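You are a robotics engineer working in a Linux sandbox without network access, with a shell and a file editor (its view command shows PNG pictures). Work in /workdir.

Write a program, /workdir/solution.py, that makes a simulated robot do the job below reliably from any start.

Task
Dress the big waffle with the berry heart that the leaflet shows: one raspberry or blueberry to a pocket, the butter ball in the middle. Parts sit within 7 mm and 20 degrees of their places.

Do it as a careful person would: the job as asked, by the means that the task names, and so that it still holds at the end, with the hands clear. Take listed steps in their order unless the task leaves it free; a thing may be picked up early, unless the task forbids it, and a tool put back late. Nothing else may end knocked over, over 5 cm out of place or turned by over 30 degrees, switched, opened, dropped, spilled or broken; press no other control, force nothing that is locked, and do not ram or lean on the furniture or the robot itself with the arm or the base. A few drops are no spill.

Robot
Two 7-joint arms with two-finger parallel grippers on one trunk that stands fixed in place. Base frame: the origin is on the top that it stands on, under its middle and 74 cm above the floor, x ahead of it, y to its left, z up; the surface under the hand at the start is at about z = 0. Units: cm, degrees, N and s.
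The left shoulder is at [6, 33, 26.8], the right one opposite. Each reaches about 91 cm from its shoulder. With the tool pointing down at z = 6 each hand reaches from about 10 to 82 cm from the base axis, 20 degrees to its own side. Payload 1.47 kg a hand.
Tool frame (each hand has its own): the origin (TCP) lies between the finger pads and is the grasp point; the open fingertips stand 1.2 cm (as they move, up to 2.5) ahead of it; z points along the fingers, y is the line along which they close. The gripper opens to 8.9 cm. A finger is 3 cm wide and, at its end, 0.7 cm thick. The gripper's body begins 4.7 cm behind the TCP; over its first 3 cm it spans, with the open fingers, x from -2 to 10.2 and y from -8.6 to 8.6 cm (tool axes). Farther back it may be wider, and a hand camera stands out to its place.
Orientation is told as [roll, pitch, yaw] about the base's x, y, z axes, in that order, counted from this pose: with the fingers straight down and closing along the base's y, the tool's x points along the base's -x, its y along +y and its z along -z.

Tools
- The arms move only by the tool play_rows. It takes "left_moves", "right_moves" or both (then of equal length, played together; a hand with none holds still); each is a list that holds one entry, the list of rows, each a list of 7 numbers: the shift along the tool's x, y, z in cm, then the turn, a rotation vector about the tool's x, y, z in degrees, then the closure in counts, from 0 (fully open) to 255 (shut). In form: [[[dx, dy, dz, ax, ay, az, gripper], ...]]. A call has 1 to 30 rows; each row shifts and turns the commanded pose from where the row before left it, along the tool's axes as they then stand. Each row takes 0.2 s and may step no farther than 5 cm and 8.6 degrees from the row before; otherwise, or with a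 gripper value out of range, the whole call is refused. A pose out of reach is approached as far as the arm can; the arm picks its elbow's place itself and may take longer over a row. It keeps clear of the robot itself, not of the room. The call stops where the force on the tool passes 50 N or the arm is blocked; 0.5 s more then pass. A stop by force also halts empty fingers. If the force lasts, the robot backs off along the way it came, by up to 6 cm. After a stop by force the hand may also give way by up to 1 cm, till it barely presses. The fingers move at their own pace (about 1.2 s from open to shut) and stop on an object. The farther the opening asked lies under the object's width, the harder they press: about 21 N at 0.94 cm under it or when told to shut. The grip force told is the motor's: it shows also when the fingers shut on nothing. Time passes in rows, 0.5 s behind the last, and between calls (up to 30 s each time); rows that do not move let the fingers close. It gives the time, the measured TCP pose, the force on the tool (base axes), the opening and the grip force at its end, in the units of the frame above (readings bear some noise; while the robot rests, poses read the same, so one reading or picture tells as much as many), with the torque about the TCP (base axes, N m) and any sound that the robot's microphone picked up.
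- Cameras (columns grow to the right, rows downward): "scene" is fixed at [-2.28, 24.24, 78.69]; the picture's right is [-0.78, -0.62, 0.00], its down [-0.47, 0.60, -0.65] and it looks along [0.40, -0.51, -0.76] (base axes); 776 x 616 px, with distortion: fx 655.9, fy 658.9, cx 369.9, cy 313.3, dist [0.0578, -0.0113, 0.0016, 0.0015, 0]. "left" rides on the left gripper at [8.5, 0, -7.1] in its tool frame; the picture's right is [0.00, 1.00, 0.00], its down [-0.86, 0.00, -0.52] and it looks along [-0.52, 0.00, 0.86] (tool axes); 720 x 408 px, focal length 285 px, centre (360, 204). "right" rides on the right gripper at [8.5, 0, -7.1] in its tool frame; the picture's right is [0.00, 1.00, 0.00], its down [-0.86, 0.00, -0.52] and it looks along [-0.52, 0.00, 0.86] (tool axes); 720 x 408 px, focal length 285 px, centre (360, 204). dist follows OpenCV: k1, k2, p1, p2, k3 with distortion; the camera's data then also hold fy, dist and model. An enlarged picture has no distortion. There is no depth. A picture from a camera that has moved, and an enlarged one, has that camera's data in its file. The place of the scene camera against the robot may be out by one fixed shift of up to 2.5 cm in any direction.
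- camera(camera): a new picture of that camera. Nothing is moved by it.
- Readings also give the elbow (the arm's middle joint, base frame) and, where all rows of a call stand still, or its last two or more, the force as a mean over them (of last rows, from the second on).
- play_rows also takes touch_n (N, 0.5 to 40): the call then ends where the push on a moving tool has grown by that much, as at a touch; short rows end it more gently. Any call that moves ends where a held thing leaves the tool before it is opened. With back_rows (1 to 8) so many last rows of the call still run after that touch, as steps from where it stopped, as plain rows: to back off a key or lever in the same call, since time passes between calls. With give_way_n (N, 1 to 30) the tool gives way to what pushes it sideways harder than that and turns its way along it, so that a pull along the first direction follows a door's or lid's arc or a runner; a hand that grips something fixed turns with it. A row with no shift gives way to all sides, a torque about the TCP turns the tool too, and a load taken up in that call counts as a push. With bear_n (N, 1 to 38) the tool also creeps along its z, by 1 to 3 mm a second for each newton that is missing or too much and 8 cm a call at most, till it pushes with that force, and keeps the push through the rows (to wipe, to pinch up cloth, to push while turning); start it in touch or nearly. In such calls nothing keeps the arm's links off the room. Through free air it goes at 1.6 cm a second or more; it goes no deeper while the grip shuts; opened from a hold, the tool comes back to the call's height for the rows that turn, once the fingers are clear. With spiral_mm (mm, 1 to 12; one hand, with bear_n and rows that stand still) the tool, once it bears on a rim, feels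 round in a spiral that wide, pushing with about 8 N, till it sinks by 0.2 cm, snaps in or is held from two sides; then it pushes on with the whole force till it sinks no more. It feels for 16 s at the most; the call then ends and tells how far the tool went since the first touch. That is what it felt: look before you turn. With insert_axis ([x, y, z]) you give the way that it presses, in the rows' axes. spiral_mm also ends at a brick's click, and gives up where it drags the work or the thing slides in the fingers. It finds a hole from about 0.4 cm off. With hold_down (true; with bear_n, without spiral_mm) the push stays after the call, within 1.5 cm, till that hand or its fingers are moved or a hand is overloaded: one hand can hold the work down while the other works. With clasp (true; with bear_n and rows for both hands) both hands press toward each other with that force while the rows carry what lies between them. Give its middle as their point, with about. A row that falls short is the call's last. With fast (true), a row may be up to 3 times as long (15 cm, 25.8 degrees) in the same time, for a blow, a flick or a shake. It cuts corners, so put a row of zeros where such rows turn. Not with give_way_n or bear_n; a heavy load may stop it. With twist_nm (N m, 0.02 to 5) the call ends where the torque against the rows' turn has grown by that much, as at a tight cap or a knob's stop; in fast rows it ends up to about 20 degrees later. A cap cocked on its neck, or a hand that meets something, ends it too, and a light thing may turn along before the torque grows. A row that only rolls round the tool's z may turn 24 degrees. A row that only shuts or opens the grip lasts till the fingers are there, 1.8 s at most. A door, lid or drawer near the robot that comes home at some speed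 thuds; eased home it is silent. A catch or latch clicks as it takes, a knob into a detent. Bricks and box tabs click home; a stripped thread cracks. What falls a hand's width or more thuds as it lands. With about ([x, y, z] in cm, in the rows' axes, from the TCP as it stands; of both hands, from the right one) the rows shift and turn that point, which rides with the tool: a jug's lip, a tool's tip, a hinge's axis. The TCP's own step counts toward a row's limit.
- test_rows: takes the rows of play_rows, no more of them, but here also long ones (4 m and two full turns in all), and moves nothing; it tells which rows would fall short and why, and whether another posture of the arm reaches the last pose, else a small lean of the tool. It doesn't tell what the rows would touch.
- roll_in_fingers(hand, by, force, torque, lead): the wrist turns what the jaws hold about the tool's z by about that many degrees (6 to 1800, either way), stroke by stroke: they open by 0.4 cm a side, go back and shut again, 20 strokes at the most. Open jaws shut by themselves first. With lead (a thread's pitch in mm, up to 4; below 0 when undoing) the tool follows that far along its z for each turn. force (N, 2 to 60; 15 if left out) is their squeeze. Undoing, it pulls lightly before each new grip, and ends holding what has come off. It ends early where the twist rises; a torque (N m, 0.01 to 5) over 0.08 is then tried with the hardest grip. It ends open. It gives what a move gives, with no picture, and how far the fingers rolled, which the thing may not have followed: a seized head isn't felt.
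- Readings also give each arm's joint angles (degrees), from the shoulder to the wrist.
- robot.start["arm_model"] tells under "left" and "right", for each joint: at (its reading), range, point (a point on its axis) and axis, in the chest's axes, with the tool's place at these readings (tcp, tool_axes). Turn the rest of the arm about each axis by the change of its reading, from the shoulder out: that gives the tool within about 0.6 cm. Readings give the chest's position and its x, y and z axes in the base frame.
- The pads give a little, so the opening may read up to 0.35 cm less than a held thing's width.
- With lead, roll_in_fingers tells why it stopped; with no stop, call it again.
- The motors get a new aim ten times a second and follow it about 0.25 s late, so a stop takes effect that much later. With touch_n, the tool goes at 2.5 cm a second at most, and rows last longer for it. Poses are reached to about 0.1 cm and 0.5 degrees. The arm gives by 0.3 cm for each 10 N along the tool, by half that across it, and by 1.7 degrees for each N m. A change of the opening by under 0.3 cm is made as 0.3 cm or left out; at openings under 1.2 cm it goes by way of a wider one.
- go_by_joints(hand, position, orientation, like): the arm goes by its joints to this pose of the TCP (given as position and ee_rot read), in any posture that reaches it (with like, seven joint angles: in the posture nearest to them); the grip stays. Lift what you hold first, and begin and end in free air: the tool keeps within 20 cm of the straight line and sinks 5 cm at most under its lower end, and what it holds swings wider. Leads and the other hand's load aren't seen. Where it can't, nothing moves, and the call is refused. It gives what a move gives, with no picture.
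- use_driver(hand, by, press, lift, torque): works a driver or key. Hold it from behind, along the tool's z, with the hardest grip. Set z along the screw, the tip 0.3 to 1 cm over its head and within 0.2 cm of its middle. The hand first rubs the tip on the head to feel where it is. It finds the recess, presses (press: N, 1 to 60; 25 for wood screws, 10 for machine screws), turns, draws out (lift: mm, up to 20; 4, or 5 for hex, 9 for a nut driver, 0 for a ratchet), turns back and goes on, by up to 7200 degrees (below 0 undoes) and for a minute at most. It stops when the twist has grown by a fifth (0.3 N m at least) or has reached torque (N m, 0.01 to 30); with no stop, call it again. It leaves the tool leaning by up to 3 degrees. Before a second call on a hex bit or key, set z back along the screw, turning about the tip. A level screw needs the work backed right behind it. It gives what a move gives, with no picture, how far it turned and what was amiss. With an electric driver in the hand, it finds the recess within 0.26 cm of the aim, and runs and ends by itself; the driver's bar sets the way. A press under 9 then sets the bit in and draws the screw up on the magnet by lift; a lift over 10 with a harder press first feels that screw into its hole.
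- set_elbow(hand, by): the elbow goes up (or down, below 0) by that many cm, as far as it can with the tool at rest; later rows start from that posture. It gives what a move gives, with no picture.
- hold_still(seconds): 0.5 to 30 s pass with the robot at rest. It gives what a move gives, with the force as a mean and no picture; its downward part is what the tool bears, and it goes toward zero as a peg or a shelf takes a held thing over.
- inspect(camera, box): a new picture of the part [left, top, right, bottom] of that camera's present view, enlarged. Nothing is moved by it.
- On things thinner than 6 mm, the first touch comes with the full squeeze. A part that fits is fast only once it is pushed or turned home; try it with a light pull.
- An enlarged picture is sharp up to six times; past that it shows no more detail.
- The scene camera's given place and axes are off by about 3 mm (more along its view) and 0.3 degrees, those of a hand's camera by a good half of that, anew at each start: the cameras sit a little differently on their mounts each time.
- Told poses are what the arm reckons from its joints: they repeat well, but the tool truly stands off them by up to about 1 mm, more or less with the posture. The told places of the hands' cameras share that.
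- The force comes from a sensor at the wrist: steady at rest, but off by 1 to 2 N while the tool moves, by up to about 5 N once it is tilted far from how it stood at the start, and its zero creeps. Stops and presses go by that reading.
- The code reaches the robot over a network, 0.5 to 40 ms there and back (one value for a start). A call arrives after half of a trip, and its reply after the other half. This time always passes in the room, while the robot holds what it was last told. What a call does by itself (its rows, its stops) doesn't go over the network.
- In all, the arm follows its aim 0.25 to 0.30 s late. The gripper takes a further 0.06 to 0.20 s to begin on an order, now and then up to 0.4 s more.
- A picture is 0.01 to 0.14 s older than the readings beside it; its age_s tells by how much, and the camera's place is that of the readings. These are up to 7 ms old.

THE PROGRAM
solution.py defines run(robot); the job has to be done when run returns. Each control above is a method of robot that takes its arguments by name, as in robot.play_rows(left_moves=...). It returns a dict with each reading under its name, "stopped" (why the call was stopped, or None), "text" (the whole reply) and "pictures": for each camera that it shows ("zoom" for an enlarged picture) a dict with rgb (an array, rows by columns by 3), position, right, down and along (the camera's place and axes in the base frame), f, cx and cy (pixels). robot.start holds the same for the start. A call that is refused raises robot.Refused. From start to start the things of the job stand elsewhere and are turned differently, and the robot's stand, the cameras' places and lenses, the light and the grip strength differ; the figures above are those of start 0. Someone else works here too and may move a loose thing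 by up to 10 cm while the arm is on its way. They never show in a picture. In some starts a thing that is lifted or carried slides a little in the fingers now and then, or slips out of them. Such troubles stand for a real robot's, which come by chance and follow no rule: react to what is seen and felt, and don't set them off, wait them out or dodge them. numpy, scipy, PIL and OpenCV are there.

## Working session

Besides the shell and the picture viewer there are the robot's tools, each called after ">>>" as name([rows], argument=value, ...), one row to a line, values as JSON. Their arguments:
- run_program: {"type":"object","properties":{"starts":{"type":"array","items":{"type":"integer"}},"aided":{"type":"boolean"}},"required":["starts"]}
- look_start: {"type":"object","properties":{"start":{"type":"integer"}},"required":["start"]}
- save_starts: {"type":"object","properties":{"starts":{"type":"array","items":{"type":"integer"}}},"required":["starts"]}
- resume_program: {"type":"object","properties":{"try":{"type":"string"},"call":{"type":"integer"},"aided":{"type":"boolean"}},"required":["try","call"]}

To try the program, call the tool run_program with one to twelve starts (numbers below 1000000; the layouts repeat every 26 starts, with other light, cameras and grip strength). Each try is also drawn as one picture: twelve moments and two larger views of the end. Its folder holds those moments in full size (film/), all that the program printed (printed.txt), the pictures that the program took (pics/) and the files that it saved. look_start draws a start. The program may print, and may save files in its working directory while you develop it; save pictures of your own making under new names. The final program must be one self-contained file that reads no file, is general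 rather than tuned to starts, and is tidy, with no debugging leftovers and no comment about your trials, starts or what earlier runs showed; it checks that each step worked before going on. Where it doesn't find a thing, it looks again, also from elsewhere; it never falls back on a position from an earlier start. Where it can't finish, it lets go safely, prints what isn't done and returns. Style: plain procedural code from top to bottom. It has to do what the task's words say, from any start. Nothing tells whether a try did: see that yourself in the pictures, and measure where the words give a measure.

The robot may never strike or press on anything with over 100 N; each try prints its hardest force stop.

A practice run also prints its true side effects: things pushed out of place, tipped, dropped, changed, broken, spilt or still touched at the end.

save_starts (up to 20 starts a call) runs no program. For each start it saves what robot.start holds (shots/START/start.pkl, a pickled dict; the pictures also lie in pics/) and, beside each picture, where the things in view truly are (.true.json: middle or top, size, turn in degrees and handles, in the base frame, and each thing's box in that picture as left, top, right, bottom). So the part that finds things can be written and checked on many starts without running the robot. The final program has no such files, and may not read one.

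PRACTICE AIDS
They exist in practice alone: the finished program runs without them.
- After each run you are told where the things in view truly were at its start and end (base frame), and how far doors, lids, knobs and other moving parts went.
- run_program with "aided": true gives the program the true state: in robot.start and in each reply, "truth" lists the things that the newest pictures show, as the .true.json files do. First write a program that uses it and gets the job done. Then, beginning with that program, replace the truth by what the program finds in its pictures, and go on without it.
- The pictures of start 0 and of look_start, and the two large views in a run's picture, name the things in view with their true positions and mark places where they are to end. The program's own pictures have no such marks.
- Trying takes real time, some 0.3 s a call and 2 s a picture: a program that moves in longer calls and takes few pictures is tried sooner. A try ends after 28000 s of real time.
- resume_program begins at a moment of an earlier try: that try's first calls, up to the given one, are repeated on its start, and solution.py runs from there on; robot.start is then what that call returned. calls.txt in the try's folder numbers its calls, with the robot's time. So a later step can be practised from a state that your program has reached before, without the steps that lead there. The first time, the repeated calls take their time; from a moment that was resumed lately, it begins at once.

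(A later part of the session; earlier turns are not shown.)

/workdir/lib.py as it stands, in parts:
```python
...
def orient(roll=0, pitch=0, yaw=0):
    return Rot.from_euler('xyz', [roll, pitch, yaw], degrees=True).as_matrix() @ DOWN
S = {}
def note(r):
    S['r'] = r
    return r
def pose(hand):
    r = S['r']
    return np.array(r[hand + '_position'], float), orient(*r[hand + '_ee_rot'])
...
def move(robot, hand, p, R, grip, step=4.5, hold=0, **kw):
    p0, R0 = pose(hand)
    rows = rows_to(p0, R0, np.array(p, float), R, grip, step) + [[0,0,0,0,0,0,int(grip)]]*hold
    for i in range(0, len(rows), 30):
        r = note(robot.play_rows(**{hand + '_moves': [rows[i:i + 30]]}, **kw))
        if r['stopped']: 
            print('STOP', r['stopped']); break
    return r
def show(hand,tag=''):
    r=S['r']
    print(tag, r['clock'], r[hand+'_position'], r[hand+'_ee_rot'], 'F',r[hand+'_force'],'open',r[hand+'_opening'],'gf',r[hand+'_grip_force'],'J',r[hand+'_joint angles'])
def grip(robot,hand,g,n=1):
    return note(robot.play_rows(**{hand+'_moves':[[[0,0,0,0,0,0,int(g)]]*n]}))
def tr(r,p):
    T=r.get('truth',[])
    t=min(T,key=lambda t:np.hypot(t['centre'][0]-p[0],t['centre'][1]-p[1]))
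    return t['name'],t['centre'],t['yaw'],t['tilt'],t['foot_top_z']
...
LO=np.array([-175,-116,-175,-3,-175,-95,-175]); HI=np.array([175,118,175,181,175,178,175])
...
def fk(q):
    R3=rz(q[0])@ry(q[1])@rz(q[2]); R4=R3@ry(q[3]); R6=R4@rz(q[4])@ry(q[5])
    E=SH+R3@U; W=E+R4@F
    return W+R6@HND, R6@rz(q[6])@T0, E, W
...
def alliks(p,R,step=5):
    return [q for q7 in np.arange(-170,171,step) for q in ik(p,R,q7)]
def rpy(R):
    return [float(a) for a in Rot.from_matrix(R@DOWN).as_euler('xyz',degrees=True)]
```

```bash
cd /workdir; cat >> lib.py <<'E'
def cost(q,now):
    P,R,E,W=fk(q)
    return (max(0,q[3]-158)*0.5)**2+(max(0,52-E[2])*0.4)**2+((np.maximum(0,np.abs(q-(LO+HI)/2)-(HI-LO)/2+20)*0.2)**2).sum()+np.abs(q-now).max()*0.02+np.abs(q-now).sum()*0.005
def goj(robot,p,R,filt=lambda q:True):
    now=np.array(S['r']['right_joint angles'])
    qs=sorted([q for q in alliks(p,R) if filt(q)],key=lambda q:cost(q,now))
    t=S['r']['clock']
    r=note(robot.go_by_joints(hand='right',position=[float(a) for a in p],orientation=rpy(R),like=[float(a) for a in qs[0]]))
    show('right','goj %s dt %.1f'%(qs[0].round(0),r['clock']-t))
    if r['stopped']: print('STOP',r['stopped'])
    return r
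E
cat lib.py > solution.py; cat >> solution.py <<'E'
def run(robot):
    note(robot.start)
    H='right'
    r=move(robot,'left',[30,35,32],orient(0,0,30),0)
    r=move(robot,H,[38,-25,25],orient(0,0,0),170); show(H)
    r=goj(robot,[35,-20.5,12],orient(0,0,0),lambda q:q[5]<0); print(r['text'])
    for g in (170,203):
        move(robot,H,[34,-22.5,3.2],orient(),g,hold=2); show(H)
        move(robot,H,[34,-22.5,1.5],orient(),g,step=0.06,touch_n=2); show(H,f'touch{g}')
        move(robot,H,[34,-22.5,6],orient(),g)
    move(robot,H,[34,-22.5,11],orient(),170)
    C=np.array([35.65,-40.68])
    jobs=[([50.1,-8.4,1.3],(0,0),209,0.25),([41.4,-25.2,0.75],(0,1),215,0.25),([47.8,-25.8,0.75],(0,-1),215,0.25),([40.3,-12.3,1.15],(1,1),215,0.4),([30.1,-15.8,1.15],(-1,0),215,0.1),
      ([30.2,-24.3,1.0],(1,0),210,0.25),([37.4,-25.5,1.0],(0,2),210,0.25),([36.4,-7.5,1.4],(1,2),210,0.5),([30.7,-9.3,1.4],(-2,0),210,0.1)]
    for p,(i,j),g,under in jobs:
        print('----',p,i,j)
        goj(robot,[p[0],p[1],10],orient(),(lambda q:q[5]<0) if p[0]<45 else (lambda q:q[5]>0))
        z=p[2]-under+2.45
        move(robot,H,[p[0],p[1],z],orient(),170,hold=1); show(H,'down')
        grip(robot,H,g); show(H,'grip')
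        move(robot,H,[p[0],p[1],10],orient(),g); show(H,'up')
        t=C+2.7*np.array([i,j])
        goj(robot,[*t,10],orient(),lambda q:q[5]<0)
        r=robot.camera(camera=H); print(tr(r,t))
        move(robot,H,[*t,6.3],orient(),g,hold=1); 
        move(robot,H,[*t,5.75],orient(),g,hold=1); show(H,'down')
        r=robot.camera(camera=H); print(tr(r,t))
        grip(robot,H,g-16); show(H,'open')
        move(robot,H,[*t,10],orient(),g-16)
        r=robot.camera(camera=H); print(tr(r,t))
        grip(robot,H,170)
    goj(robot,[*(C+[-8,10]),18],orient())
    robot.inspect(camera='scene',box=[350,200,510,320]); 
E
```

```text
(no output)
```

>>> run_program(starts=[0], aided=true)

```text
start 0: the program crashed; ended at 30 s after 15 calls; force stops 0; side effects: heart butter is still touched; picture: runs/007_start0/film.png
truly, at the start (base frame, cm): raspberry middle [30.7, -9.3, 1.4], turned -169.0 degrees; raspberry middle [36.4, -7.5, 1.4], turned 130.0 degrees; raspberry middle [43.9, -12.8, 1.4], turned -148.0 degrees; blueberry middle [47.8, -25.8, 0.8], turned 51.0 degrees; raspberry middle [19.2, -30.5, 1.0], turned 38.0 degrees; blueberry middle [11.4, -0.7, 0.8], turned 92.0 degrees; raspberry middle [37.4, -25.5, 1.0], turned 162.0 degrees; raspberry middle [50.5, -31.7, 1.0], turned 103.0 degrees; blueberry middle [30.1, -15.8, 1.2], turned 19.0 degrees; butter ball middle [50.1, -8.4, 1.3], turned 136.0 degrees; blueberry middle [41.4, -25.2, 0.8], turned 12.0 degrees; raspberry middle [26.2, -17.5, 1.4], turned 85.0 degrees; raspberry middle [16.9, -9.0, 1.0], turned 85.0 degrees; blueberry middle [40.3, -12.3, 1.2], turned -44.0 degrees; raspberry middle [30.2, -24.3, 1.0], turned 12.0 degrees; raspberry middle [50.5, -12.8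, 1.4], turned -162.0 degrees
truly, at the end (base frame, cm): raspberry middle [30.7, -9.3, 1.4], turned -169.0 degrees; raspberry middle [36.4, -7.5, 1.4], turned 130.0 degrees; raspberry middle [43.9, -12.8, 1.4], turned -148.0 degrees; blueberry middle [47.8, -25.8, 0.8], turned 51.0 degrees; raspberry middle [19.2, -30.5, 1.0], turned 38.0 degrees; blueberry middle [11.4, -0.7, 0.8], turned 92.0 degrees; raspberry middle [37.4, -25.5, 1.0], turned 162.0 degrees; raspberry middle [50.5, -31.7, 1.0], turned 103.0 degrees; blueberry middle [30.1, -15.8, 1.2], turned 19.0 degrees; butter ball middle [50.1, -8.4, 7.9], turned 136.0 degrees; blueberry middle [41.4, -25.2, 0.8], turned 12.0 degrees; raspberry middle [26.2, -17.5, 1.4], turned 85.0 degrees; raspberry middle [16.9, -9.0, 1.0], turned 85.0 degrees; blueberry middle [40.3, -12.3, 1.2], turned -44.0 degrees; raspberry middle [30.2, -24.3, 1.0], turned 12.0 degrees; raspberry middle [50.5, -12.8, 1.4], turned -162.0 degrees

chest position: [0.01, -0.02, 26.79]
chest axes: [[1.0, 0.0, 0.0], [0.0, 1.0, 0.0], [0.0, 0.0, 1.0]]
 10.3 [33.92, -22.48, 3.19] [-0.1, 0.1, 0.2] F [0.0, 0.1, -0.1] open 2.97 gf 0.0 J [-26.2, 25.9, 58.5, 136.2, 140.9, -36.4, 62.6]
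STOP stopped in row 14 (right hand): the force on the tool changed by as much as was asked; the commanded pose now lies on the row's line, as far along as the tool got
touch170 13.7 [33.97, -22.48, 2.5] [-0.1, 0.1, 0.2] F [0.0, -0.2, 0.2] open 2.97 gf 0.0 J [-24.7, 26.6, 57.0, 136.4, 139.5, -35.4, 63.9]
 16.4 [34.01, -22.49, 3.16] [-0.1, 0.3, 0.3] F [-0.3, 0.0, -0.3] open 1.75 gf 0.0 J [-26.1, 26.1, 58.2, 135.9, 141.2, -36.4, 62.0]
STOP stopped in row 14 (right hand): the force on the tool changed by as much as was asked; the commanded pose now lies on the row's line, as far along as the tool got
touch203 19.6 [34.06, -22.49, 2.54] [-0.1, -0.4, 0.2] F [0.1, 0.1, -0.1] open 1.75 gf 0.1 J [-24.4, 26.0, 56.6, 136.7, 139.7, -34.9, 63.9]
---- [50.1, -8.4, 1.3] 0 0
goj [ -15.   23.   46.  118.  -22.   48. -135.] dt 4.7 26.3 [50.09, -8.46, 10.0] [0.1, -0.1, 0.1] F [-0.4, -0.1, -0.3] open 2.97 gf 0.1 J [-13.3, 22.3, 44.9, 118.4, -21.3, 47.3, -136.0]
down 27.5 [50.13, -8.33, 3.46] [0.1, 0.0, 0.0] F [-0.2, 0.0, 0.0] open 2.97 gf 0.1 J [-8.4, 30.4, 38.7, 119.2, -29.4, 40.0, -130.4]
grip 28.6 [50.11, -8.37, 3.46] [0.0, 0.1, 0.0] F [-0.5, -0.2, 0.0] open 1.82 gf 3.7 J [-8.4, 30.5, 38.7, 119.0, -29.4, 40.3, -130.5]
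up 29.5 [50.06, -8.41, 10.05] [0.0, 0.1, 0.0] F [0.2, 0.0, -0.1] open 1.82 gf 3.6 J [-13.2, 22.4, 45.0, 118.1, -21.3, 47.7, -135.7]
Traceback (most recent call last):
  File "solution.py", line 106, in run
    goj(robot,[*t,10],orient(),lambda q:q[5]<0)
    ~~~^^^^^^^^^^^^^^^^^^^^^^^^^^^^^^^^^^^^^^^^
  File "solution.py", line 80, in goj
    r=note(robot.go_by_joints(hand='right',position=[float(a) for a in p],orientation=rpy(R),like=[float(a) for a in qs[0]]))
           ~~~~~~~~~~~~~~~~~~^^^^^^^^^^^^^^^^^^^^^^^^^^^^^^^^^^^^^^^^^^^^^^^^^^^^^^^^^^^^^^^^^^^^^^^^^^^^^^^^^^^^^^^^^^^^^^^
Refused: it found no way there; nothing moved
```

```bash
cd /workdir; cut -c1-200 $(ls -d runs/* | tail -1)/printed.txt | sed 's/  */ /g'
```

```text
 5.2 [38.02, -25.04, 25.07] [0.0, 0.2, -0.1] F [-0.4, 0.0, -0.2] open 2.97 gf 0.0 J [-48.8, -47.1, 48.3, 137.4, 33.7, 80.2, 162.2]
goj [-38. 19. 72. 128. 155. -49. 50.] dt 3.6 8.8 [35.05, -20.58, 12.01] [0.0, -0.1, -0.2] F [0.0, -0.2, -0.1] open 2.97 gf 0.1 J [-38.9, 20.1, 73.6, 128.0, 154.1, -49.1, 51.6]
clock: 8.8
left_position: [29.93, 34.99, 32.03]
left_ee_rot: [0.1, -0.1, 29.9]
left_force: [0.3, 0.1, 0.0]
left_wrist_torque: [-0.01, 0.05, 0.0]
left_opening: 8.88
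left_grip_force: 0.1
left_joint angles: [23.0, -50.9, -16.9, 139.7, -13.2, 89.9, -137.9]
left_elbow: [-11.4, 42.09, 49.21]
right_position: [35.05, -20.58, 12.01]
right_ee_rot: [0.0, -0.1, -0.2]
right_force: [0.0, -0.2, -0.1]
right_wrist_torque: [0.04, 0.01, 0.01]
right_opening: 2.97
right_grip_force: 0.1
right_joint angles: [-38.9, 20.1, 73.6, 128.0, 154.1, -49.1, 51.6]
right_elbow: [18.11, -36.29, 53.79]
chest position: [0.01, -0.02, 26.79]
chest axes: [[1.0, 0.0, 0.0], [0.0, 1.0, 0.0], [0.0, 0.0, 1.0]]
 10.3 [33.92, -22.48, 3.19] [-0.1, 0.1, 0.2] F [0.0, 0.1, -0.1] open 2.97 gf 0.0 J [-26.2, 25.9, 58.5, 136.2, 140.9, -36.4, 62.6]
STOP stopped in row 14 (right hand): the force on the tool changed by as much as was asked; the commanded pose now lies on the row's line, as far along as the tool got
touch170 13.7 [33.97, -22.48, 2.5] [-0.1, 0.1, 0.2] F [0.0, -0.2, 0.2] open 2.97 gf 0.0 J [-24.7, 26.6, 57.0, 136.4, 139.5, -35.4, 63.9]
 16.4 [34.01, -22.49, 3.16] [-0.1, 0.3, 0.3] F [-0.3, 0.0, -0.3] open 1.75 gf 0.0 J [-26.1, 26.1, 58.2, 135.9, 141.2, -36.4, 62.0]
STOP stopped in row 14 (right hand): the force on the tool changed by as much as was asked; the commanded pose now lies on the row's line, as far along as the tool got
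touch203 19.6 [34.06, -22.49, 2.54] [-0.1, -0.4, 0.2] F [0.1, 0.1, -0.1] open 1.75 gf 0.1 J [-24.4, 26.0, 56.6, 136.7, 139.7, -34.9, 63.9]
---- [50.1, -8.4, 1.3] 0 0
goj [ -15. 23. 46. 118. -22. 48. -135.] dt 4.7 26.3 [50.09, -8.46, 10.0] [0.1, -0.1, 0.1] F [-0.4, -0.1, -0.3] open 2.97 gf 0.1 J [-13.3, 22.3, 44.9, 118.4, -21.3, 47.3, -136.0]
down 27.5 [50.13, -8.33, 3.46] [0.1, 0.0, 0.0] F [-0.2, 0.0, 0.0] open 2.97 gf 0.1 J [-8.4, 30.4, 38.7, 119.2, -29.4, 40.0, -130.4]
grip 28.6 [50.11, -8.37, 3.46] [0.0, 0.1, 0.0] F [-0.5, -0.2, 0.0] open 1.82 gf 3.7 J [-8.4, 30.5, 38.7, 119.0, -29.4, 40.3, -130.5]
up 29.5 [50.06, -8.41, 10.05] [0.0, 0.1, 0.0] F [0.2, 0.0, -0.1] open 1.82 gf 3.6 J [-13.2, 22.4, 45.0, 118.1, -21.3, 47.7, -135.7]
Traceback (most recent call last):
 File "solution.py", line 106, in run
 goj(robot,[*t,10],orient(),lambda q:q[5]<0)
 ~~~^^^^^^^^^^^^^^^^^^^^^^^^^^^^^^^^^^^^^^^^
 File "solution.py", line 80, in goj
 r=note(robot.go_by_joints(hand='right',position=[float(a) for a in p],orientation=rpy(R),like=[float(a) for a in qs[0]]))
 ~~~~~~~~~~~~~~~~~~^^^^^^^^^^^^^^^^^^^^^^^^^^^^^^^^^^^^^^^^^^^^^^^^^^^^^^^^^^^^^^^^^^^^^^^^^^^^^^^^^^^^^^^^^^^^^^^
Refused: it found no way there; nothing moved
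```

```bash
cd /workdir; cat lib.py > solution.py; cat >> solution.py <<'E'
def run(robot):
    note(robot.start)
    H='right'
    r=move(robot,'left',[30,35,32],orient(0,0,30),0)
    r=move(robot,H,[38,-25,25],orient(0,0,0),170); show(H)
    r=goj(robot,[35,-20.5,12],orient(0,0,0),lambda q:q[5]<0)
    C=np.array([35.65,-40.68])
    jobs=[([50.1,-8.4,1.3],(0,0),209,0.25),([41.4,-25.2,0.75],(0,1),215,0.25),([47.8,-25.8,0.75],(0,-1),215,0.25),([40.3,-12.3,1.15],(1,1),215,0.4),([30.1,-15.8,1.15],(-1,0),215,0.1),
      ([30.2,-24.3,1.0],(1,0),210,0.25),([37.4,-25.5,1.0],(0,2),210,0.25),([36.4,-7.5,1.4],(1,2),210,0.5),([30.7,-9.3,1.4],(-2,0),210,0.1)]
    for p,(i,j),g,under in jobs:
        print('----',p,i,j)
        move(robot,H,[p[0],p[1],10],orient(),170,hold=1); show(H,'over')
        z=p[2]-under+2.48
        move(robot,H,[p[0],p[1],z],orient(),170,hold=1); show(H,'down')
        grip(robot,H,g); show(H,'grip')
        move(robot,H,[p[0],p[1],10],orient(),g)
        t=C+2.7*np.array([i,j])
        move(robot,H,[*t,10],orient(),g,hold=1); show(H,'over')
        r=robot.camera(camera=H); print(tr(r,t))
        move(robot,H,[*t,6.3],orient(),g,hold=1); 
        move(robot,H,[*t,5.78],orient(),g,hold=1); show(H,'down')
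        r=robot.camera(camera=H); print(tr(r,t))
        grip(robot,H,g-16); show(H,'open')
        move(robot,H,[*t,10],orient(),g-16)
        r=robot.camera(camera=H); print(tr(r,t))
        grip(robot,H,170)
    move(robot,H,[*(C+[4,0]),14],orient(),0)
    robot.camera(camera=H)
    move(robot,H,[42,-15,20],orient(),0)
    robot.inspect(camera='scene',box=[350,200,510,320]); 
E
```

```text
(no output)
```

>>> run_program(starts=[0], aided=true)

```text
start 0: the program ran to its end; ended at 122 s after 124 calls; force stops 0; side effects: none; picture: runs/008_start0/film.png
truly, at the start (base frame, cm): raspberry middle [30.7, -9.3, 1.4], turned -169.0 degrees; raspberry middle [36.4, -7.5, 1.4], turned 130.0 degrees; raspberry middle [43.9, -12.8, 1.4], turned -148.0 degrees; blueberry middle [47.8, -25.8, 0.8], turned 51.0 degrees; raspberry middle [19.2, -30.5, 1.0], turned 38.0 degrees; blueberry middle [11.4, -0.7, 0.8], turned 92.0 degrees; raspberry middle [37.4, -25.5, 1.0], turned 162.0 degrees; raspberry middle [50.5, -31.7, 1.0], turned 103.0 degrees; blueberry middle [30.1, -15.8, 1.2], turned 19.0 degrees; butter ball middle [50.1, -8.4, 1.3], turned 136.0 degrees; blueberry middle [41.4, -25.2, 0.8], turned 12.0 degrees; raspberry middle [26.2, -17.5, 1.4], turned 85.0 degrees; raspberry middle [16.9, -9.0, 1.0], turned 85.0 degrees; blueberry middle [40.3, -12.3, 1.2], turned -44.0 degrees; raspberry middle [30.2, -24.3, 1.0], turned 12.0 degrees; raspberry middle [50.5, -12.8, 1.4], turned -162.0 degrees
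truly, at the end (base frame, cm): raspberry middle [30.2, -40.8, 3.4], turned -170.0 degrees; raspberry middle [38.4, -35.3, 3.4], turned 132.0 degrees; raspberry middle [43.9, -12.8, 1.4], turned -148.0 degrees; blueberry middle [35.6, -43.4, 3.2], turned 49.0 degrees; raspberry middle [19.2, -30.5, 1.0], turned 38.0 degrees; blueberry middle [11.4, -0.7, 0.8], turned 92.0 degrees; raspberry middle [35.7, -35.4, 3.4], turned 162.0 degrees; raspberry middle [50.5, -31.7, 1.0], turned 103.0 degrees; blueberry middle [32.9, -40.7, 3.2], turned 30.0 degrees; butter ball middle [35.7, -40.7, 3.3], turned 142.0 degrees; blueberry middle [35.7, -38.0, 3.2], turned 9.0 degrees; raspberry middle [26.2, -17.5, 1.4], turned 85.0 degrees; raspberry middle [16.9, -9.0, 1.0], turned 85.0 degrees; blueberry middle [38.4, -38.0, 3.2], turned -40.0 degrees; raspberry middle [38.4, -40.8, 3.4], turned 10.0 degrees; raspberry middle [50.5, -12.8, 1.4], turned -162.0 degrees
3.4 J [-72.4, 26.8, 82.9, 134.2, 143.8, -48.7, 35.8]
('raspberry', [35.7, -35.2, 7.7], 162.0, 1, [6.7, 8.7])
down 90.2 [35.66, -35.33, 5.82] [0.1, -0.1, 0.0] F [-0.4, 0.0, 0.0] open 1.75 gf 3.0 J [-63.7, 28.4, 73.1, 136.9, 137.7, -42.5, 41.1]
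('raspberry', [35.7, -35.4, 3.5], 162.0, 0, [2.5, 4.5])
open 91.2 [35.67, -35.33, 5.82] [0.1, -0.1, 0.0] F [-0.4, -0.1, 0.0] open 2.11 gf 0.0 J [-63.7, 28.4, 73.1, 136.9, 137.7, -42.5, 41.1]
('raspberry', [35.7, -35.4, 3.4], 162.0, 0, [2.4, 4.4])
---- [36.4, -7.5, 1.4] 1 2
over 95.0 [36.38, -7.52, 10.03] [0.1, 0.1, -0.1] F [-0.4, -0.4, -0.4] open 2.9 gf 0.1 J [-4.4, 36.8, 61.6, 111.3, 140.8, -56.2, 76.1]
down 96.2 [36.48, -7.52, 3.4] [0.2, 0.1, 0.0] F [-0.2, -0.2, -0.1] open 2.9 gf 0.0 J [0.6, 42.5, 55.2, 113.9, 133.3, -49.2, 82.1]
grip 97.3 [36.48, -7.52, 3.4] [0.2, 0.1, 0.0] F [-0.3, -0.5, -0.1] open 1.72 gf 3.3 J [0.6, 42.4, 55.2, 113.9, 133.3, -49.2, 82.1]
over 100.4 [38.44, -35.26, 9.97] [-0.1, -0.1, 0.1] F [-0.3, 0.0, -0.3] open 1.72 gf 3.6 J [-64.5, 29.2, 76.0, 128.7, 142.0, -50.4, 36.0]
('raspberry', [38.4, -35.3, 7.9], 131.0, 0, [6.9, 9.0])
down 102.3 [38.43, -35.32, 5.75] [0.3, 0.2, 0.1] F [-0.2, -0.4, -0.3] open 1.72 gf 3.0 J [-57.5, 32.3, 67.9, 130.5, 136.4, -45.4, 40.6]
('raspberry', [38.4, -35.3, 3.7], 131.0, 0, [2.7, 4.7])
open 103.3 [38.43, -35.33, 5.75] [0.3, 0.2, 0.1] F [-0.3, -0.3, 0.0] open 2.08 gf 0.1 J [-57.5, 32.3, 67.9, 130.5, 136.4, -45.4, 40.6]
('raspberry', [38.4, -35.4, 3.4], 132.0, 0, [2.4, 4.4])
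---- [30.7, -9.3, 1.4] -2 0
over 107.1 [30.55, -9.3, 9.95] [-0.3, 0.1, 0.2] F [-0.4, -0.2, -0.4] open 2.97 gf 0.0 J [-8.6, 27.3, 66.4, 123.9, 146.5, -49.9, 78.2]
down 108.3 [30.72, -9.34, 3.79] [0.4, -0.1, 0.1] F [-0.3, 0.1, 0.3] open 2.97 gf 0.0 J [-0.3, 32.1, 56.9, 127.1, 138.3, -41.7, 85.5]
grip 109.2 [30.72, -9.36, 3.78] [0.4, -0.1, 0.1] F [-0.5, -0.2, 0.2] open 1.72 gf 3.4 J [-0.3, 32.1, 56.9, 127.1, 138.3, -41.7, 85.5]
over 113.1 [30.16, -40.59, 10.02] [0.2, 0.0, -0.1] F [-0.6, -0.2, -0.3] open 1.75 gf 3.1 J [-100.3, 31.5, 100.6, 144.8, 138.2, -49.9, 32.1]
('raspberry', [30.2, -40.6, 7.6], -169.0, 0, [6.6, 8.6])
down 115.8 [30.25, -40.74, 5.77] [-0.5, 0.1, -0.1] F [0.1, -0.2, 0.4] open 1.72 gf 3.2 J [-89.4, 28.8, 87.7, 147.0, 133.3, -42.1, 36.4]
('raspberry', [30.2, -40.8, 3.4], -170.0, 0, [2.4, 4.4])
open 116.7 [30.24, -40.74, 5.76] [-0.5, 0.1, -0.1] F [-0.2, 0.2, 0.2] open 2.11 gf 0.0 J [-89.4, 28.8, 87.7, 147.0, 133.3, -42.1, 36.4]
('raspberry', [30.2, -40.8, 3.4], -170.0, 0, [2.4, 4.4])
```

```bash
cd /workdir; cut -c1-200 $(ls -d runs/* | tail -1)/printed.txt | sed 's/  */ /g'
```

```text
 5.7 [38.02, -25.07, 25.03] [0.1, 0.3, 0.0] F [-0.2, 0.0, -0.3] open 2.97 gf 0.0 J [-49.1, -47.1, 48.4, 137.4, 33.8, 80.4, 161.9]
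goj [-38. 19. 72. 128. 155. -49. 50.] dt 3.6 9.3 [35.04, -20.56, 12.02] [0.2, -0.1, 0.2] F [-0.1, -0.1, -0.2] open 2.97 gf 0.1 J [-39.4, 20.2, 74.1, 128.0, 154.1, -49.1, 51.1]
---- [50.1, -8.4, 1.3] 0 0
over 11.1 [50.12, -8.48, 9.95] [-0.2, 0.1, 0.1] F [-0.3, 0.0, -0.1] open 2.97 gf 0.0 J [1.7, 54.7, 53.5, 77.0, 135.7, -70.1, 58.1]
down 12.2 [50.12, -8.34, 3.46] [-0.2, 0.1, -0.4] F [0.1, 0.2, -0.4] open 2.97 gf 0.2 J [3.2, 59.4, 49.8, 79.1, 132.7, -63.5, 60.7]
grip 13.3 [50.13, -8.35, 3.58] [-0.2, 0.1, -0.4] F [-0.3, 0.5, 1.4] open 1.82 gf 3.3 J [3.2, 59.3, 49.8, 79.1, 132.7, -63.6, 60.7]
over 17.4 [35.58, -40.63, 9.78] [0.1, -0.2, 0.2] F [0.0, 0.1, -0.2] open 1.82 gf 3.3 J [-76.8, 21.9, 74.4, 132.0, 150.0, -45.8, 18.1]
('butter ball', [35.5, -40.6, 7.5], 136.0, 0, [6.6, 8.4])
down 19.3 [35.62, -40.74, 5.79] [-0.2, -0.1, -0.4] F [-0.2, 0.1, -0.3] open 1.82 gf 3.5 J [-67.5, 25.2, 65.3, 134.1, 143.2, -40.7, 25.4]
('butter ball', [35.6, -40.7, 3.5], 136.0, 1, [2.6, 4.4])
open 20.3 [35.62, -40.74, 5.79] [-0.2, -0.1, -0.4] F [-0.3, 0.2, -0.2] open 2.15 gf 0.1 J [-67.5, 25.2, 65.3, 134.1, 143.2, -40.7, 25.4]
('butter ball', [35.6, -40.8, 3.4], 138.0, 6, [2.4, 4.3])
---- [41.4, -25.2, 0.75] 0 1
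over 23.5 [41.41, -25.26, 9.96] [0.1, 0.1, 0.1] F [-0.4, -0.1, 0.1] open 2.97 gf 0.1 J [-35.9, 30.0, 62.5, 119.1, 145.8, -51.5, 46.0]
down 24.7 [41.4, -25.23, 3.03] [0.1, -0.2, 0.0] F [-0.3, -0.2, 0.0] open 2.97 gf 0.2 J [-27.3, 35.3, 52.9, 122.4, 137.2, -42.8, 53.9]
grip 25.6 [41.4, -25.23, 3.03] [0.1, -0.2, 0.0] F [-0.3, -0.2, 0.0] open 1.58 gf 3.9 J [-27.3, 35.3, 52.9, 122.4, 137.2, -42.8, 53.9]
over 28.1 [35.61, -37.89, 9.93] [0.1, 0.2, -0.4] F [-0.3, 0.3, 0.1] open 1.58 gf 4.1 J [-72.3, 20.2, 74.1, 132.4, 152.4, -45.5, 21.4]
('blueberry', [35.6, -37.9, 7.7], 12.0, 0, [6.9, 8.4])
down 30.2 [35.65, -37.97, 5.85] [-0.1, 0.2, 0.2] F [-0.2, 0.1, 0.0] open 1.58 gf 3.7 J [-62.6, 24.1, 64.9, 134.8, 144.9, -40.2, 28.4]
('blueberry', [35.7, -38.0, 3.6], 12.0, 0, [2.8, 4.3])
open 31.1 [35.65, -37.97, 5.86] [-0.1, 0.2, 0.2] F [-0.1, 0.0, 0.4] open 1.91 gf 0.0 J [-62.6, 24.1, 65.0, 134.8, 144.9, -40.2, 28.4]
('blueberry', [35.7, -38.1, 3.2], 10.0, 4, [2.4, 4.0])
---- [47.8, -25.8, 0.75] 0 -1
over 34.7 [47.79, -25.77, 10.08] [0.0, -0.3, -0.1] F [-0.6, -0.2, 0.0] open 2.9 gf 0.0 J [-29.1, 39.6, 57.1, 104.0, 140.8, -58.3, 43.9]
down 36.7 [47.76, -25.76, 3.07] [0.0, -0.1, 0.4] F [-0.3, 0.0, -0.2] open 2.9 gf 0.0 J [-24.5, 45.1, 50.6, 106.5, 135.0, -50.8, 48.1]
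grip 37.8 [47.76, -25.77, 3.07] [0.0, -0.1, 0.4] F [-0.3, -0.1, -0.2] open 1.58 gf 2.7 J [-24.5, 45.1, 50.6, 106.5, 135.0, -50.8, 48.1]
over 41.3 [35.54, -43.3, 10.07] [0.0, 0.0, -0.1] F [-0.1, -0.2, 0.0] open 1.58 gf 3.0 J [-79.2, 22.4, 72.2, 130.1, 150.2, -46.8, 13.1]
('blueberry', [35.6, -43.3, 7.8], 51.0, 0, [7.0, 8.5])
down 43.2 [35.61, -43.37, 5.87] [0.1, 0.0, -0.2] F [-0.3, -0.1, 1.1] open 1.58 gf 2.6 J [-70.7, 26.3, 63.7, 132.2, 143.3, -41.6, 19.7]
('blueberry', [35.6, -43.4, 3.5], 51.0, 0, [2.8, 4.3])
open 44.5 [35.61, -43.35, 5.82] [0.1, 0.1, 0.1] F [-0.1, -0.9, 10.7] open 1.95 gf 0.0 J [-70.7, 26.5, 63.7, 132.2, 143.3, -41.6, 19.4]
('blueberry', [35.6, -43.4, 3.1], 49.0, 0, [2.4, 3.9])
---- [40.3, -12.3, 1.15] 1 1
over 48.7 [40.3, -12.29, 9.99] [0.0, 0.0, 0.1] F [-0.5, -0.3, -0.1] open 2.97 gf 0.1 J [-9.9, 35.1, 56.8, 109.7, 144.0, -55.1, 64.0]
down 49.8 [40.3, -12.32, 3.2] [0.0, 0.1, 0.1] F [-0.1, 0.0, -0.1] open 2.97 gf 0.0 J [-5.1, 41.3, 51.1, 112.4, 136.4, -48.0, 70.3]
grip 51.0 [40.3, -12.33, 3.21] [0.0, 0.1, 0.1] F [-0.3, -0.2, 0.1] open 1.58 gf 3.5 J [-5.1, 41.2, 51.1, 112.4, 136.4, -48.0, 70.3]
over 53.9 [38.43, -37.97, 10.02] [-0.2, 0.0, 0.2] F [-0.3, 0.3, 0.1] open 1.58 gf 3.2 J [-64.2, 24.5, 68.5, 127.0, 148.4, -48.1, 24.5]
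('blueberry', [38.4, -38.0, 8.0], -43.0, 0, [7.2, 8.7])
down 55.8 [38.37, -38.0, 5.84] [0.0, 0.2, -0.3] F [-0.4, 0.0, 0.1] open 1.58 gf 3.6 J [-57.2, 28.3, 61.2, 129.1, 142.5, -43.1, 30.4]
('blueberry', [38.4, -38.0, 3.8], -44.0, 0, [3.0, 4.5])
open 56.7 [38.37, -38.0, 5.84] [0.0, 0.2, -0.3] F [-0.5, 0.0, 0.2] open 1.95 gf 0.1 J [-57.2, 28.4, 61.2, 129.1, 142.5, -43.1, 30.4]
('blueberry', [38.4, -38.0, 3.2], -40.0, 0, [2.4, 3.9])
---- [30.1, -15.8, 1.15] -1 0
over 60.6 [30.13, -15.8, 10.09] [0.1, 0.2, -0.2] F [-0.4, 0.1, 0.0] open 2.97 gf 0.1 J [-26.2, 16.4, 70.7, 132.7, 157.8, -44.0, 60.4]
down 61.7 [30.08, -15.76, 3.51] [0.0, -0.1, 0.2] F [-0.4, 0.2, 0.1] open 2.97 gf 0.0 J [-10.3, 23.8, 56.7, 136.3, 144.4, -35.4, 74.1]
grip 62.9 [30.09, -15.77, 3.53] [0.0, -0.1, 0.2] F [-0.1, -0.1, -0.1] open 1.58 gf 3.6 J [-10.3, 23.7, 56.7, 136.4, 144.4, -35.4, 74.1]
over 65.8 [32.88, -40.69, 9.91] [0.1, 0.5, -0.3] F [-0.2, -0.3, -0.5] open 1.55 gf 3.5 J [-89.5, 26.5, 88.6, 138.0, 143.4, -48.2, 25.8]
('blueberry', [32.9, -40.7, 7.5], 28.0, 1, [6.7, 8.3])
down 67.7 [32.86, -40.72, 5.81] [0.0, -0.2, 0.2] F [0.0, -0.2, -0.1] open 1.55 gf 3.4 J [-80.0, 27.0, 78.0, 140.9, 137.6, -41.2, 30.7]
('blueberry', [32.9, -40.7, 3.4], 28.0, 0, [2.7, 4.2])
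open 68.6 [32.85, -40.72, 5.81] [0.0, -0.2, 0.3] F [-0.3, 0.1, -0.1] open 1.91 gf 0.0 J [-80.0, 27.0, 78.0, 140.9, 137.6, -41.2, 30.7]
('blueberry', [32.9, -40.7, 3.2], 30.0, 2, [2.4, 3.9])
---- [30.2, -24.3, 1.0] 1 0
over 72.2 [30.23, -24.29, 10.02] [-0.2, 0.2, 0.1] F [-0.4, -0.2, -0.1] open 2.9 gf 0.1 J [-63.7, 15.9, 93.7, 141.0, 156.2, -42.9, 48.0]
down 73.4 [30.13, -24.32, 3.19] [0.1, 0.0, 0.1] F [-0.3, 0.4, -0.4] open 2.9 gf 0.1 J [-36.2, 20.2, 67.1, 145.2, 143.4, -32.0, 61.7]
grip 74.5 [30.13, -24.32, 3.19] [0.1, 0.0, 0.1] F [-0.3, 0.3, -0.1] open 1.72 gf 3.6 J [-36.2, 20.1, 67.1, 145.2, 143.4, -32.0, 61.7]
over 77.2 [38.26, -40.72, 9.98] [0.0, 0.3, -0.3] F [-0.2, 0.0, -0.1] open 1.72 gf 2.9 J [-73.2, 32.7, 76.9, 127.3, 138.7, -52.9, 29.7]
('raspberry', [38.3, -40.7, 7.8], 11.0, 0, [6.8, 8.8])
down 79.1 [38.39, -40.75, 5.7] [-0.1, 0.2, 0.1] F [-0.8, -0.1, 0.6] open 1.72 gf 2.8 J [-66.6, 35.1, 69.0, 129.3, 133.1, -47.6, 34.1]
('raspberry', [38.4, -40.8, 3.5], 11.0, 0, [2.5, 4.5])
open 80.1 [38.39, -40.75, 5.71] [-0.1, 0.2, 0.1] F [-0.3, -0.3, 0.2] open 2.08 gf 0.1 J [-66.6, 35.1, 69.1, 129.3, 133.1, -47.6, 34.1]
('raspberry', [38.4, -40.8, 3.4], 10.0, 0, [2.4, 4.4])
---- [37.4, -25.5, 1.0] 0 2
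over 83.5 [37.5, -25.5, 10.02] [0.1, -0.2, -0.3] F [-0.2, -0.2, -0.1] open 2.97 gf 0.0 J [-46.7, 27.1, 74.4, 128.7, 144.5, -49.1, 51.2]
down 84.7 [37.36, -25.5, 3.17] [-0.1, -0.1, 0.1] F [-0.2, -0.5, -0.3] open 2.97 gf 0.0 J [-34.9, 32.6, 62.2, 132.4, 133.2, -41.2, 61.7]
grip 85.8 [37.36, -25.52, 3.3] [-0.1, -0.1, 0.1] F [-0.2, -0.2, 0.0] open 1.75 gf 2.6 J [-35.1, 32.6, 62.4, 132.3, 133.4, -41.3, 61.5]
over 88.3 [35.65, -35.24, 10.01] [0.1, 0.3, -0.2] F [-0.2, 0.4, 0.0] open 1.75 gf 3.4 J [-72.4, 26.8, 82.9, 134.2, 143.8, -48.7, 35.8]
('raspberry', [35.7, -35.2, 7.7], 162.0, 1, [6.7, 8.7])
down 90.2 [35.66, -35.33, 5.82] [0.1, -0.1, 0.0] F [-0.4, 0.0, 0.0] open 1.75 gf 3.0 J [-63.7, 28.4, 73.1, 136.9, 137.7, -42.5, 41.1]
('raspberry', [35.7, -35.4, 3.5], 162.0, 0, [2.5, 4.5])
open 91.2 [35.67, -35.33, 5.82] [0.1, -0.1, 0.0] F [-0.4, -0.1, 0.0] open 2.11 gf 0.0 J [-63.7, 28.4, 73.1, 136.9, 137.7, -42.5, 41.1]
('raspberry', [35.7, -35.4, 3.4], 162.0, 0, [2.4, 4.4])
---- [36.4, -7.5, 1.4] 1 2
over 95.0 [36.38, -7.52, 10.03] [0.1, 0.1, -0.1] F [-0.4, -0.4, -0.4] open 2.9 gf 0.1 J [-4.4, 36.8, 61.6, 111.3, 140.8, -56.2, 76.1]
down 96.2 [36.48, -7.52, 3.4] [0.2, 0.1, 0.0] F [-0.2, -0.2, -0.1] open 2.9 gf 0.0 J [0.6, 42.5, 55.2, 113.9, 133.3, -49.2, 82.1]
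grip 97.3 [36.48, -7.52, 3.4] [0.2, 0.1, 0.0] F [-0.3, -0.5, -0.1] open 1.72 gf 3.3 J [0.6, 42.4, 55.2, 113.9, 133.3, -49.2, 82.1]
over 100.4 [38.44, -35.26, 9.97] [-0.1, -0.1, 0.1] F [-0.3, 0.0, -0.3] open 1.72 gf 3.6 J [-64.5, 29.2, 76.0, 128.7, 142.0, -50.4, 36.0]
('raspberry', [38.4, -35.3, 7.9], 131.0, 0, [6.9, 9.0])
down 102.3 [38.43, -35.32, 5.75] [0.3, 0.2, 0.1] F [-0.2, -0.4, -0.3] open 1.72 gf 3.0 J [-57.5, 32.3, 67.9, 130.5, 136.4, -45.4, 40.6]
('raspberry', [38.4, -35.3, 3.7], 131.0, 0, [2.7, 4.7])
open 103.3 [38.43, -35.33, 5.75] [0.3, 0.2, 0.1] F [-0.3, -0.3, 0.0] open 2.08 gf 0.1 J [-57.5, 32.3, 67.9, 130.5, 136.4, -45.4, 40.6]
('raspberry', [38.4, -35.4, 3.4], 132.0, 0, [2.4, 4.4])
---- [30.7, -9.3, 1.4] -2 0
over 107.1 [30.55, -9.3, 9.95] [-0.3, 0.1, 0.2] F [-0.4, -0.2, -0.4] open 2.97 gf 0.0 J [-8.6, 27.3, 66.4, 123.9, 146.5, -49.9, 78.2]
down 108.3 [30.72, -9.34, 3.79] [0.4, -0.1, 0.1] F [-0.3, 0.1, 0.3] open 2.97 gf 0.0 J [-0.3, 32.1, 56.9, 127.1, 138.3, -41.7, 85.5]
grip 109.2 [30.72, -9.36, 3.78] [0.4, -0.1, 0.1] F [-0.5, -0.2, 0.2] open 1.72 gf 3.4 J [-0.3, 32.1, 56.9, 127.1, 138.3, -41.7, 85.5]
over 113.1 [30.16, -40.59, 10.02] [0.2, 0.0, -0.1] F [-0.6, -0.2, -0.3] open 1.75 gf 3.1 J [-100.3, 31.5, 100.6, 144.8, 138.2, -49.9, 32.1]
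('raspberry', [30.2, -40.6, 7.6], -169.0, 0, [6.6, 8.6])
down 115.8 [30.25, -40.74, 5.77] [-0.5, 0.1, -0.1] F [0.1, -0.2, 0.4] open 1.72 gf 3.2 J [-89.4, 28.8, 87.7, 147.0, 133.3, -42.1, 36.4]
('raspberry', [30.2, -40.8, 3.4], -170.0, 0, [2.4, 4.4])
open 116.7 [30.24, -40.74, 5.76] [-0.5, 0.1, -0.1] F [-0.2, 0.2, 0.2] open 2.11 gf 0.0 J [-89.4, 28.8, 87.7, 147.0, 133.3, -42.1, 36.4]
('raspberry', [30.2, -40.8, 3.4], -170.0, 0, [2.4, 4.4])
```

```bash
cd /workdir; cat >> lib.py <<'E'
def longrows(hand,poses,g=170):
    p0,R0=pose(hand); rows=[]
    for p,R in poses:
        p=np.array(p,float)
        rows.append([*map(float,R0.T@(p-p0)),*map(float,Rot.from_matrix(R0.T@R).as_rotvec(degrees=True)),g])
        p0,R0=p,R
    return rows
def test(robot,hand,poses,g=170):
    return robot.test_rows(**{hand+'_moves':[longrows(hand,poses,g)]})['text']
E
cat lib.py > solution.py; cat >> solution.py <<'E'
def run(robot):
    note(robot.start)
    H='right'
    r=move(robot,'left',[30,45,32],orient(0,0,30),0)
    r=move(robot,H,[38,-25,25],orient(0,0,0),170); show(H)
    r=goj(robot,[28,-14,12],orient(0,0,30),lambda q:q[5]<0 and q[4]>0 and q[1]>0)
    hub=np.array([28,-14,12.])
    yaws=list(range(-120,241,15))
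    print(' '*18,''.join('%4d'%y for y in yaws))
    for p in ([15,-31.2],[11,-25.2],[17,-36],[4,-21],[8,-20],[3,-16],[2,-11.6],[4,-10],[8,-8],[10,-1],[6.7,3.2],[6.6,5],[10,19],[19,-27],[14,-21]):
        for th in (-15,0,15,30,45,55):
            line=''
            for yaw in yaws:
                R=orient(0,th,yaw)
                t=np.array([*p,0.9])-R@[-0.8*np.sign(th),0,2.2]
                txt=test(robot,H,[(hub,orient(0,th/2,(30+yaw)/2)),(hub,R),(t-R[:,2]*4+[0,0,2],R),(t,R)])
                line+='   '+('#' if 'every row' in txt else 'o' if 'another posture' in txt else '.')
            print('%-13s %4d'%(p,th),line)
E
```

```text
(no output)
```

>>> run_program(starts=[0])

```text
start 0: the program crashed; ended at 6 s after 3 calls; force stops 0; side effects: none; picture: runs/009_start0/film.png
truly, at the start (base frame, cm): raspberry middle [30.7, -9.3, 1.4], turned -169.0 degrees; raspberry middle [36.4, -7.5, 1.4], turned 130.0 degrees; raspberry middle [43.9, -12.8, 1.4], turned -148.0 degrees; blueberry middle [47.8, -25.8, 0.8], turned 51.0 degrees; raspberry middle [19.2, -30.5, 1.0], turned 38.0 degrees; blueberry middle [11.4, -0.7, 0.8], turned 92.0 degrees; raspberry middle [37.4, -25.5, 1.0], turned 162.0 degrees; raspberry middle [50.5, -31.7, 1.0], turned 103.0 degrees; blueberry middle [30.1, -15.8, 1.2], turned 19.0 degrees; butter ball middle [50.1, -8.4, 1.3], turned 136.0 degrees; blueberry middle [41.4, -25.2, 0.8], turned 12.0 degrees; raspberry middle [26.2, -17.5, 1.4], turned 85.0 degrees; raspberry middle [16.9, -9.0, 1.0], turned 85.0 degrees; blueberry middle [40.3, -12.3, 1.2], turned -44.0 degrees; raspberry middle [30.2, -24.3, 1.0], turned 12.0 degrees; raspberry middle [50.5, -12.8, 1.4], turned -162.0 degrees
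truly, at the end (base frame, cm): raspberry middle [30.7, -9.3, 1.4], turned -169.0 degrees; raspberry middle [36.4, -7.5, 1.4], turned 130.0 degrees; raspberry middle [43.9, -12.8, 1.4], turned -148.0 degrees; blueberry middle [47.8, -25.8, 0.8], turned 51.0 degrees; raspberry middle [19.2, -30.5, 1.0], turned 38.0 degrees; blueberry middle [11.4, -0.7, 0.8], turned 92.0 degrees; raspberry middle [37.4, -25.5, 1.0], turned 162.0 degrees; raspberry middle [50.5, -31.7, 1.0], turned 103.0 degrees; blueberry middle [30.1, -15.8, 1.2], turned 19.0 degrees; butter ball middle [50.1, -8.4, 1.3], turned 136.0 degrees; blueberry middle [41.4, -25.2, 0.8], turned 12.0 degrees; raspberry middle [26.2, -17.5, 1.4], turned 85.0 degrees; raspberry middle [16.9, -9.0, 1.0], turned 85.0 degrees; blueberry middle [40.3, -12.3, 1.2], turned -44.0 degrees; raspberry middle [30.2, -24.3, 1.0], turned 12.0 degrees; raspberry middle [50.5, -12.8, 1.4], turned -162.0 degrees
 5.7 [37.93, -24.95, 25.01] [-0.1, 0.2, -0.2] F [-0.1, -0.2, -0.1] open 2.97 gf 0.0 J [-48.8, -47.3, 48.5, 137.5, 33.8, 80.3, 162.3]
Traceback (most recent call last):
  File "solution.py", line 98, in run
    r=goj(robot,[28,-14,12],orient(0,0,30),lambda q:q[5]<0 and q[4]>0 and q[1]>0)
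  File "solution.py", line 80, in goj
    r=note(robot.go_by_joints(hand='right',position=[float(a) for a in p],orientation=rpy(R),like=[float(a) for a in qs[0]]))
           ~~~~~~~~~~~~~~~~~~^^^^^^^^^^^^^^^^^^^^^^^^^^^^^^^^^^^^^^^^^^^^^^^^^^^^^^^^^^^^^^^^^^^^^^^^^^^^^^^^^^^^^^^^^^^^^^^
Refused: it found no way there; nothing moved
```

```bash
cd /workdir; cut -c1-200 $(ls -d runs/* | tail -1)/printed.txt
```

```text
 5.7 [37.93, -24.95, 25.01] [-0.1, 0.2, -0.2] F [-0.1, -0.2, -0.1] open 2.97 gf 0.0 J [-48.8, -47.3, 48.5, 137.5, 33.8, 80.3, 162.3]
Traceback (most recent call last):
  File "solution.py", line 98, in run
    r=goj(robot,[28,-14,12],orient(0,0,30),lambda q:q[5]<0 and q[4]>0 and q[1]>0)
  File "solution.py", line 80, in goj
    r=note(robot.go_by_joints(hand='right',position=[float(a) for a in p],orientation=rpy(R),like=[float(a) for a in qs[0]]))
           ~~~~~~~~~~~~~~~~~~^^^^^^^^^^^^^^^^^^^^^^^^^^^^^^^^^^^^^^^^^^^^^^^^^^^^^^^^^^^^^^^^^^^^^^^^^^^^^^^^^^^^^^^^^^^^^^^
Refused: it found no way there; nothing moved
```

```bash
cd /workdir; python3 - <<'E'
from lib import *
np.set_printoptions(precision=0,suppress=True,linewidth=200)
def chk(a,b):
    a=np.array(a,float);b=np.array(b,float)
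    P=np.array([fk(a+(b-a)*t)[0] for t in np.linspace(0,1,41)])
    d=P[-1]-P[0]; s=np.clip((P-P[0])@d/(d@d),0,1)
    tilt=max(np.degrees(np.arccos(-fk(a+(b-a)*t)[1][2,2].clip(-1,1))) for t in np.linspace(0,1,41))
    print(a,b,'off %.1f sink %.1f tilt %.0f'%(np.linalg.norm(P-P[0]-s[:,None]*d,axis=1).max(),min(P[0,2],P[-1,2])-P[:,2].min(),tilt))
chk([-48.8, -47.1, 48.3, 137.4, 33.7, 80.2, 162.2],[-38.9, 20.1, 73.6, 128.0, 154.1, -49.1, 51.6])
chk([-26,20,65,132,150,-45,58],[-13.3, 22.3, 44.9, 118.4, -21.3, 47.3, -136.0])
now=np.array([-13.2, 22.4, 45.0, 118.1, -21.3, 47.7, -135.7])
q=sorted([q for q in alliks([35.65,-40.68,10],orient()) if q[5]<0],key=lambda q:cost(q,now))[0]; chk(now,q)
now=np.array([-48.8, -47.3, 48.5, 137.5, 33.8, 80.3, 162.3])
q=sorted([q for q in alliks([28,-14,12],orient(0,0,30)) if q[5]<0 and q[4]>0 and q[1]>0],key=lambda q:cost(q,now))[0]; chk(now,q)
E
```

```text
[-49. -47.  48. 137.  34.  80. 162.] [-39.  20.  74. 128. 154. -49.  52.] off 22.1 sink 0.1 tilt 54
[-26.  20.  65. 132. 150. -45.  58.] [ -13.   22.   45.  118.  -21.   47. -136.] off 12.2 sink 0.3 tilt 45
[ -13.   22.   45.  118.  -21.   48. -136.] [-127.  -32.   95.  133. -138.  -52.  -60.] off 28.3 sink 0.0 tilt 56
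[-49. -47.  48. 138.  34.  80. 162.] [-33.  19.  86. 133. 154. -48.  40.] off 21.8 sink 0.4 tilt 50
```

```bash
cd /workdir; cat >> lib.py <<'E'
def goq(robot,goal):
    a=np.array(S['r']['right_joint angles']); n=int(np.ceil(np.abs(goal-a).max()/50))
    for k in range(1,n+1):
        q=a+(goal-a)*k/n; p,R,_,_=fk(q); t=S['r']['clock']
        r=note(robot.go_by_joints(hand='right',position=[float(a) for a in p],orientation=rpy(R),like=[float(a) for a in q]))
        show('right','goq %s dt %.1f'%(q.round(0),r['clock']-t))
def goj(robot,p,R,filt=lambda q:True):
    now=np.array(S['r']['right_joint angles'])
    qs=sorted([q for q in alliks(p,R) if filt(q)],key=lambda q:cost(q,now))
    goq(robot,qs[0])
E
sed -n '/^def run/,$p' solution.py > body.py; cat lib.py body.py > solution.py
```

```text
(no output)
```

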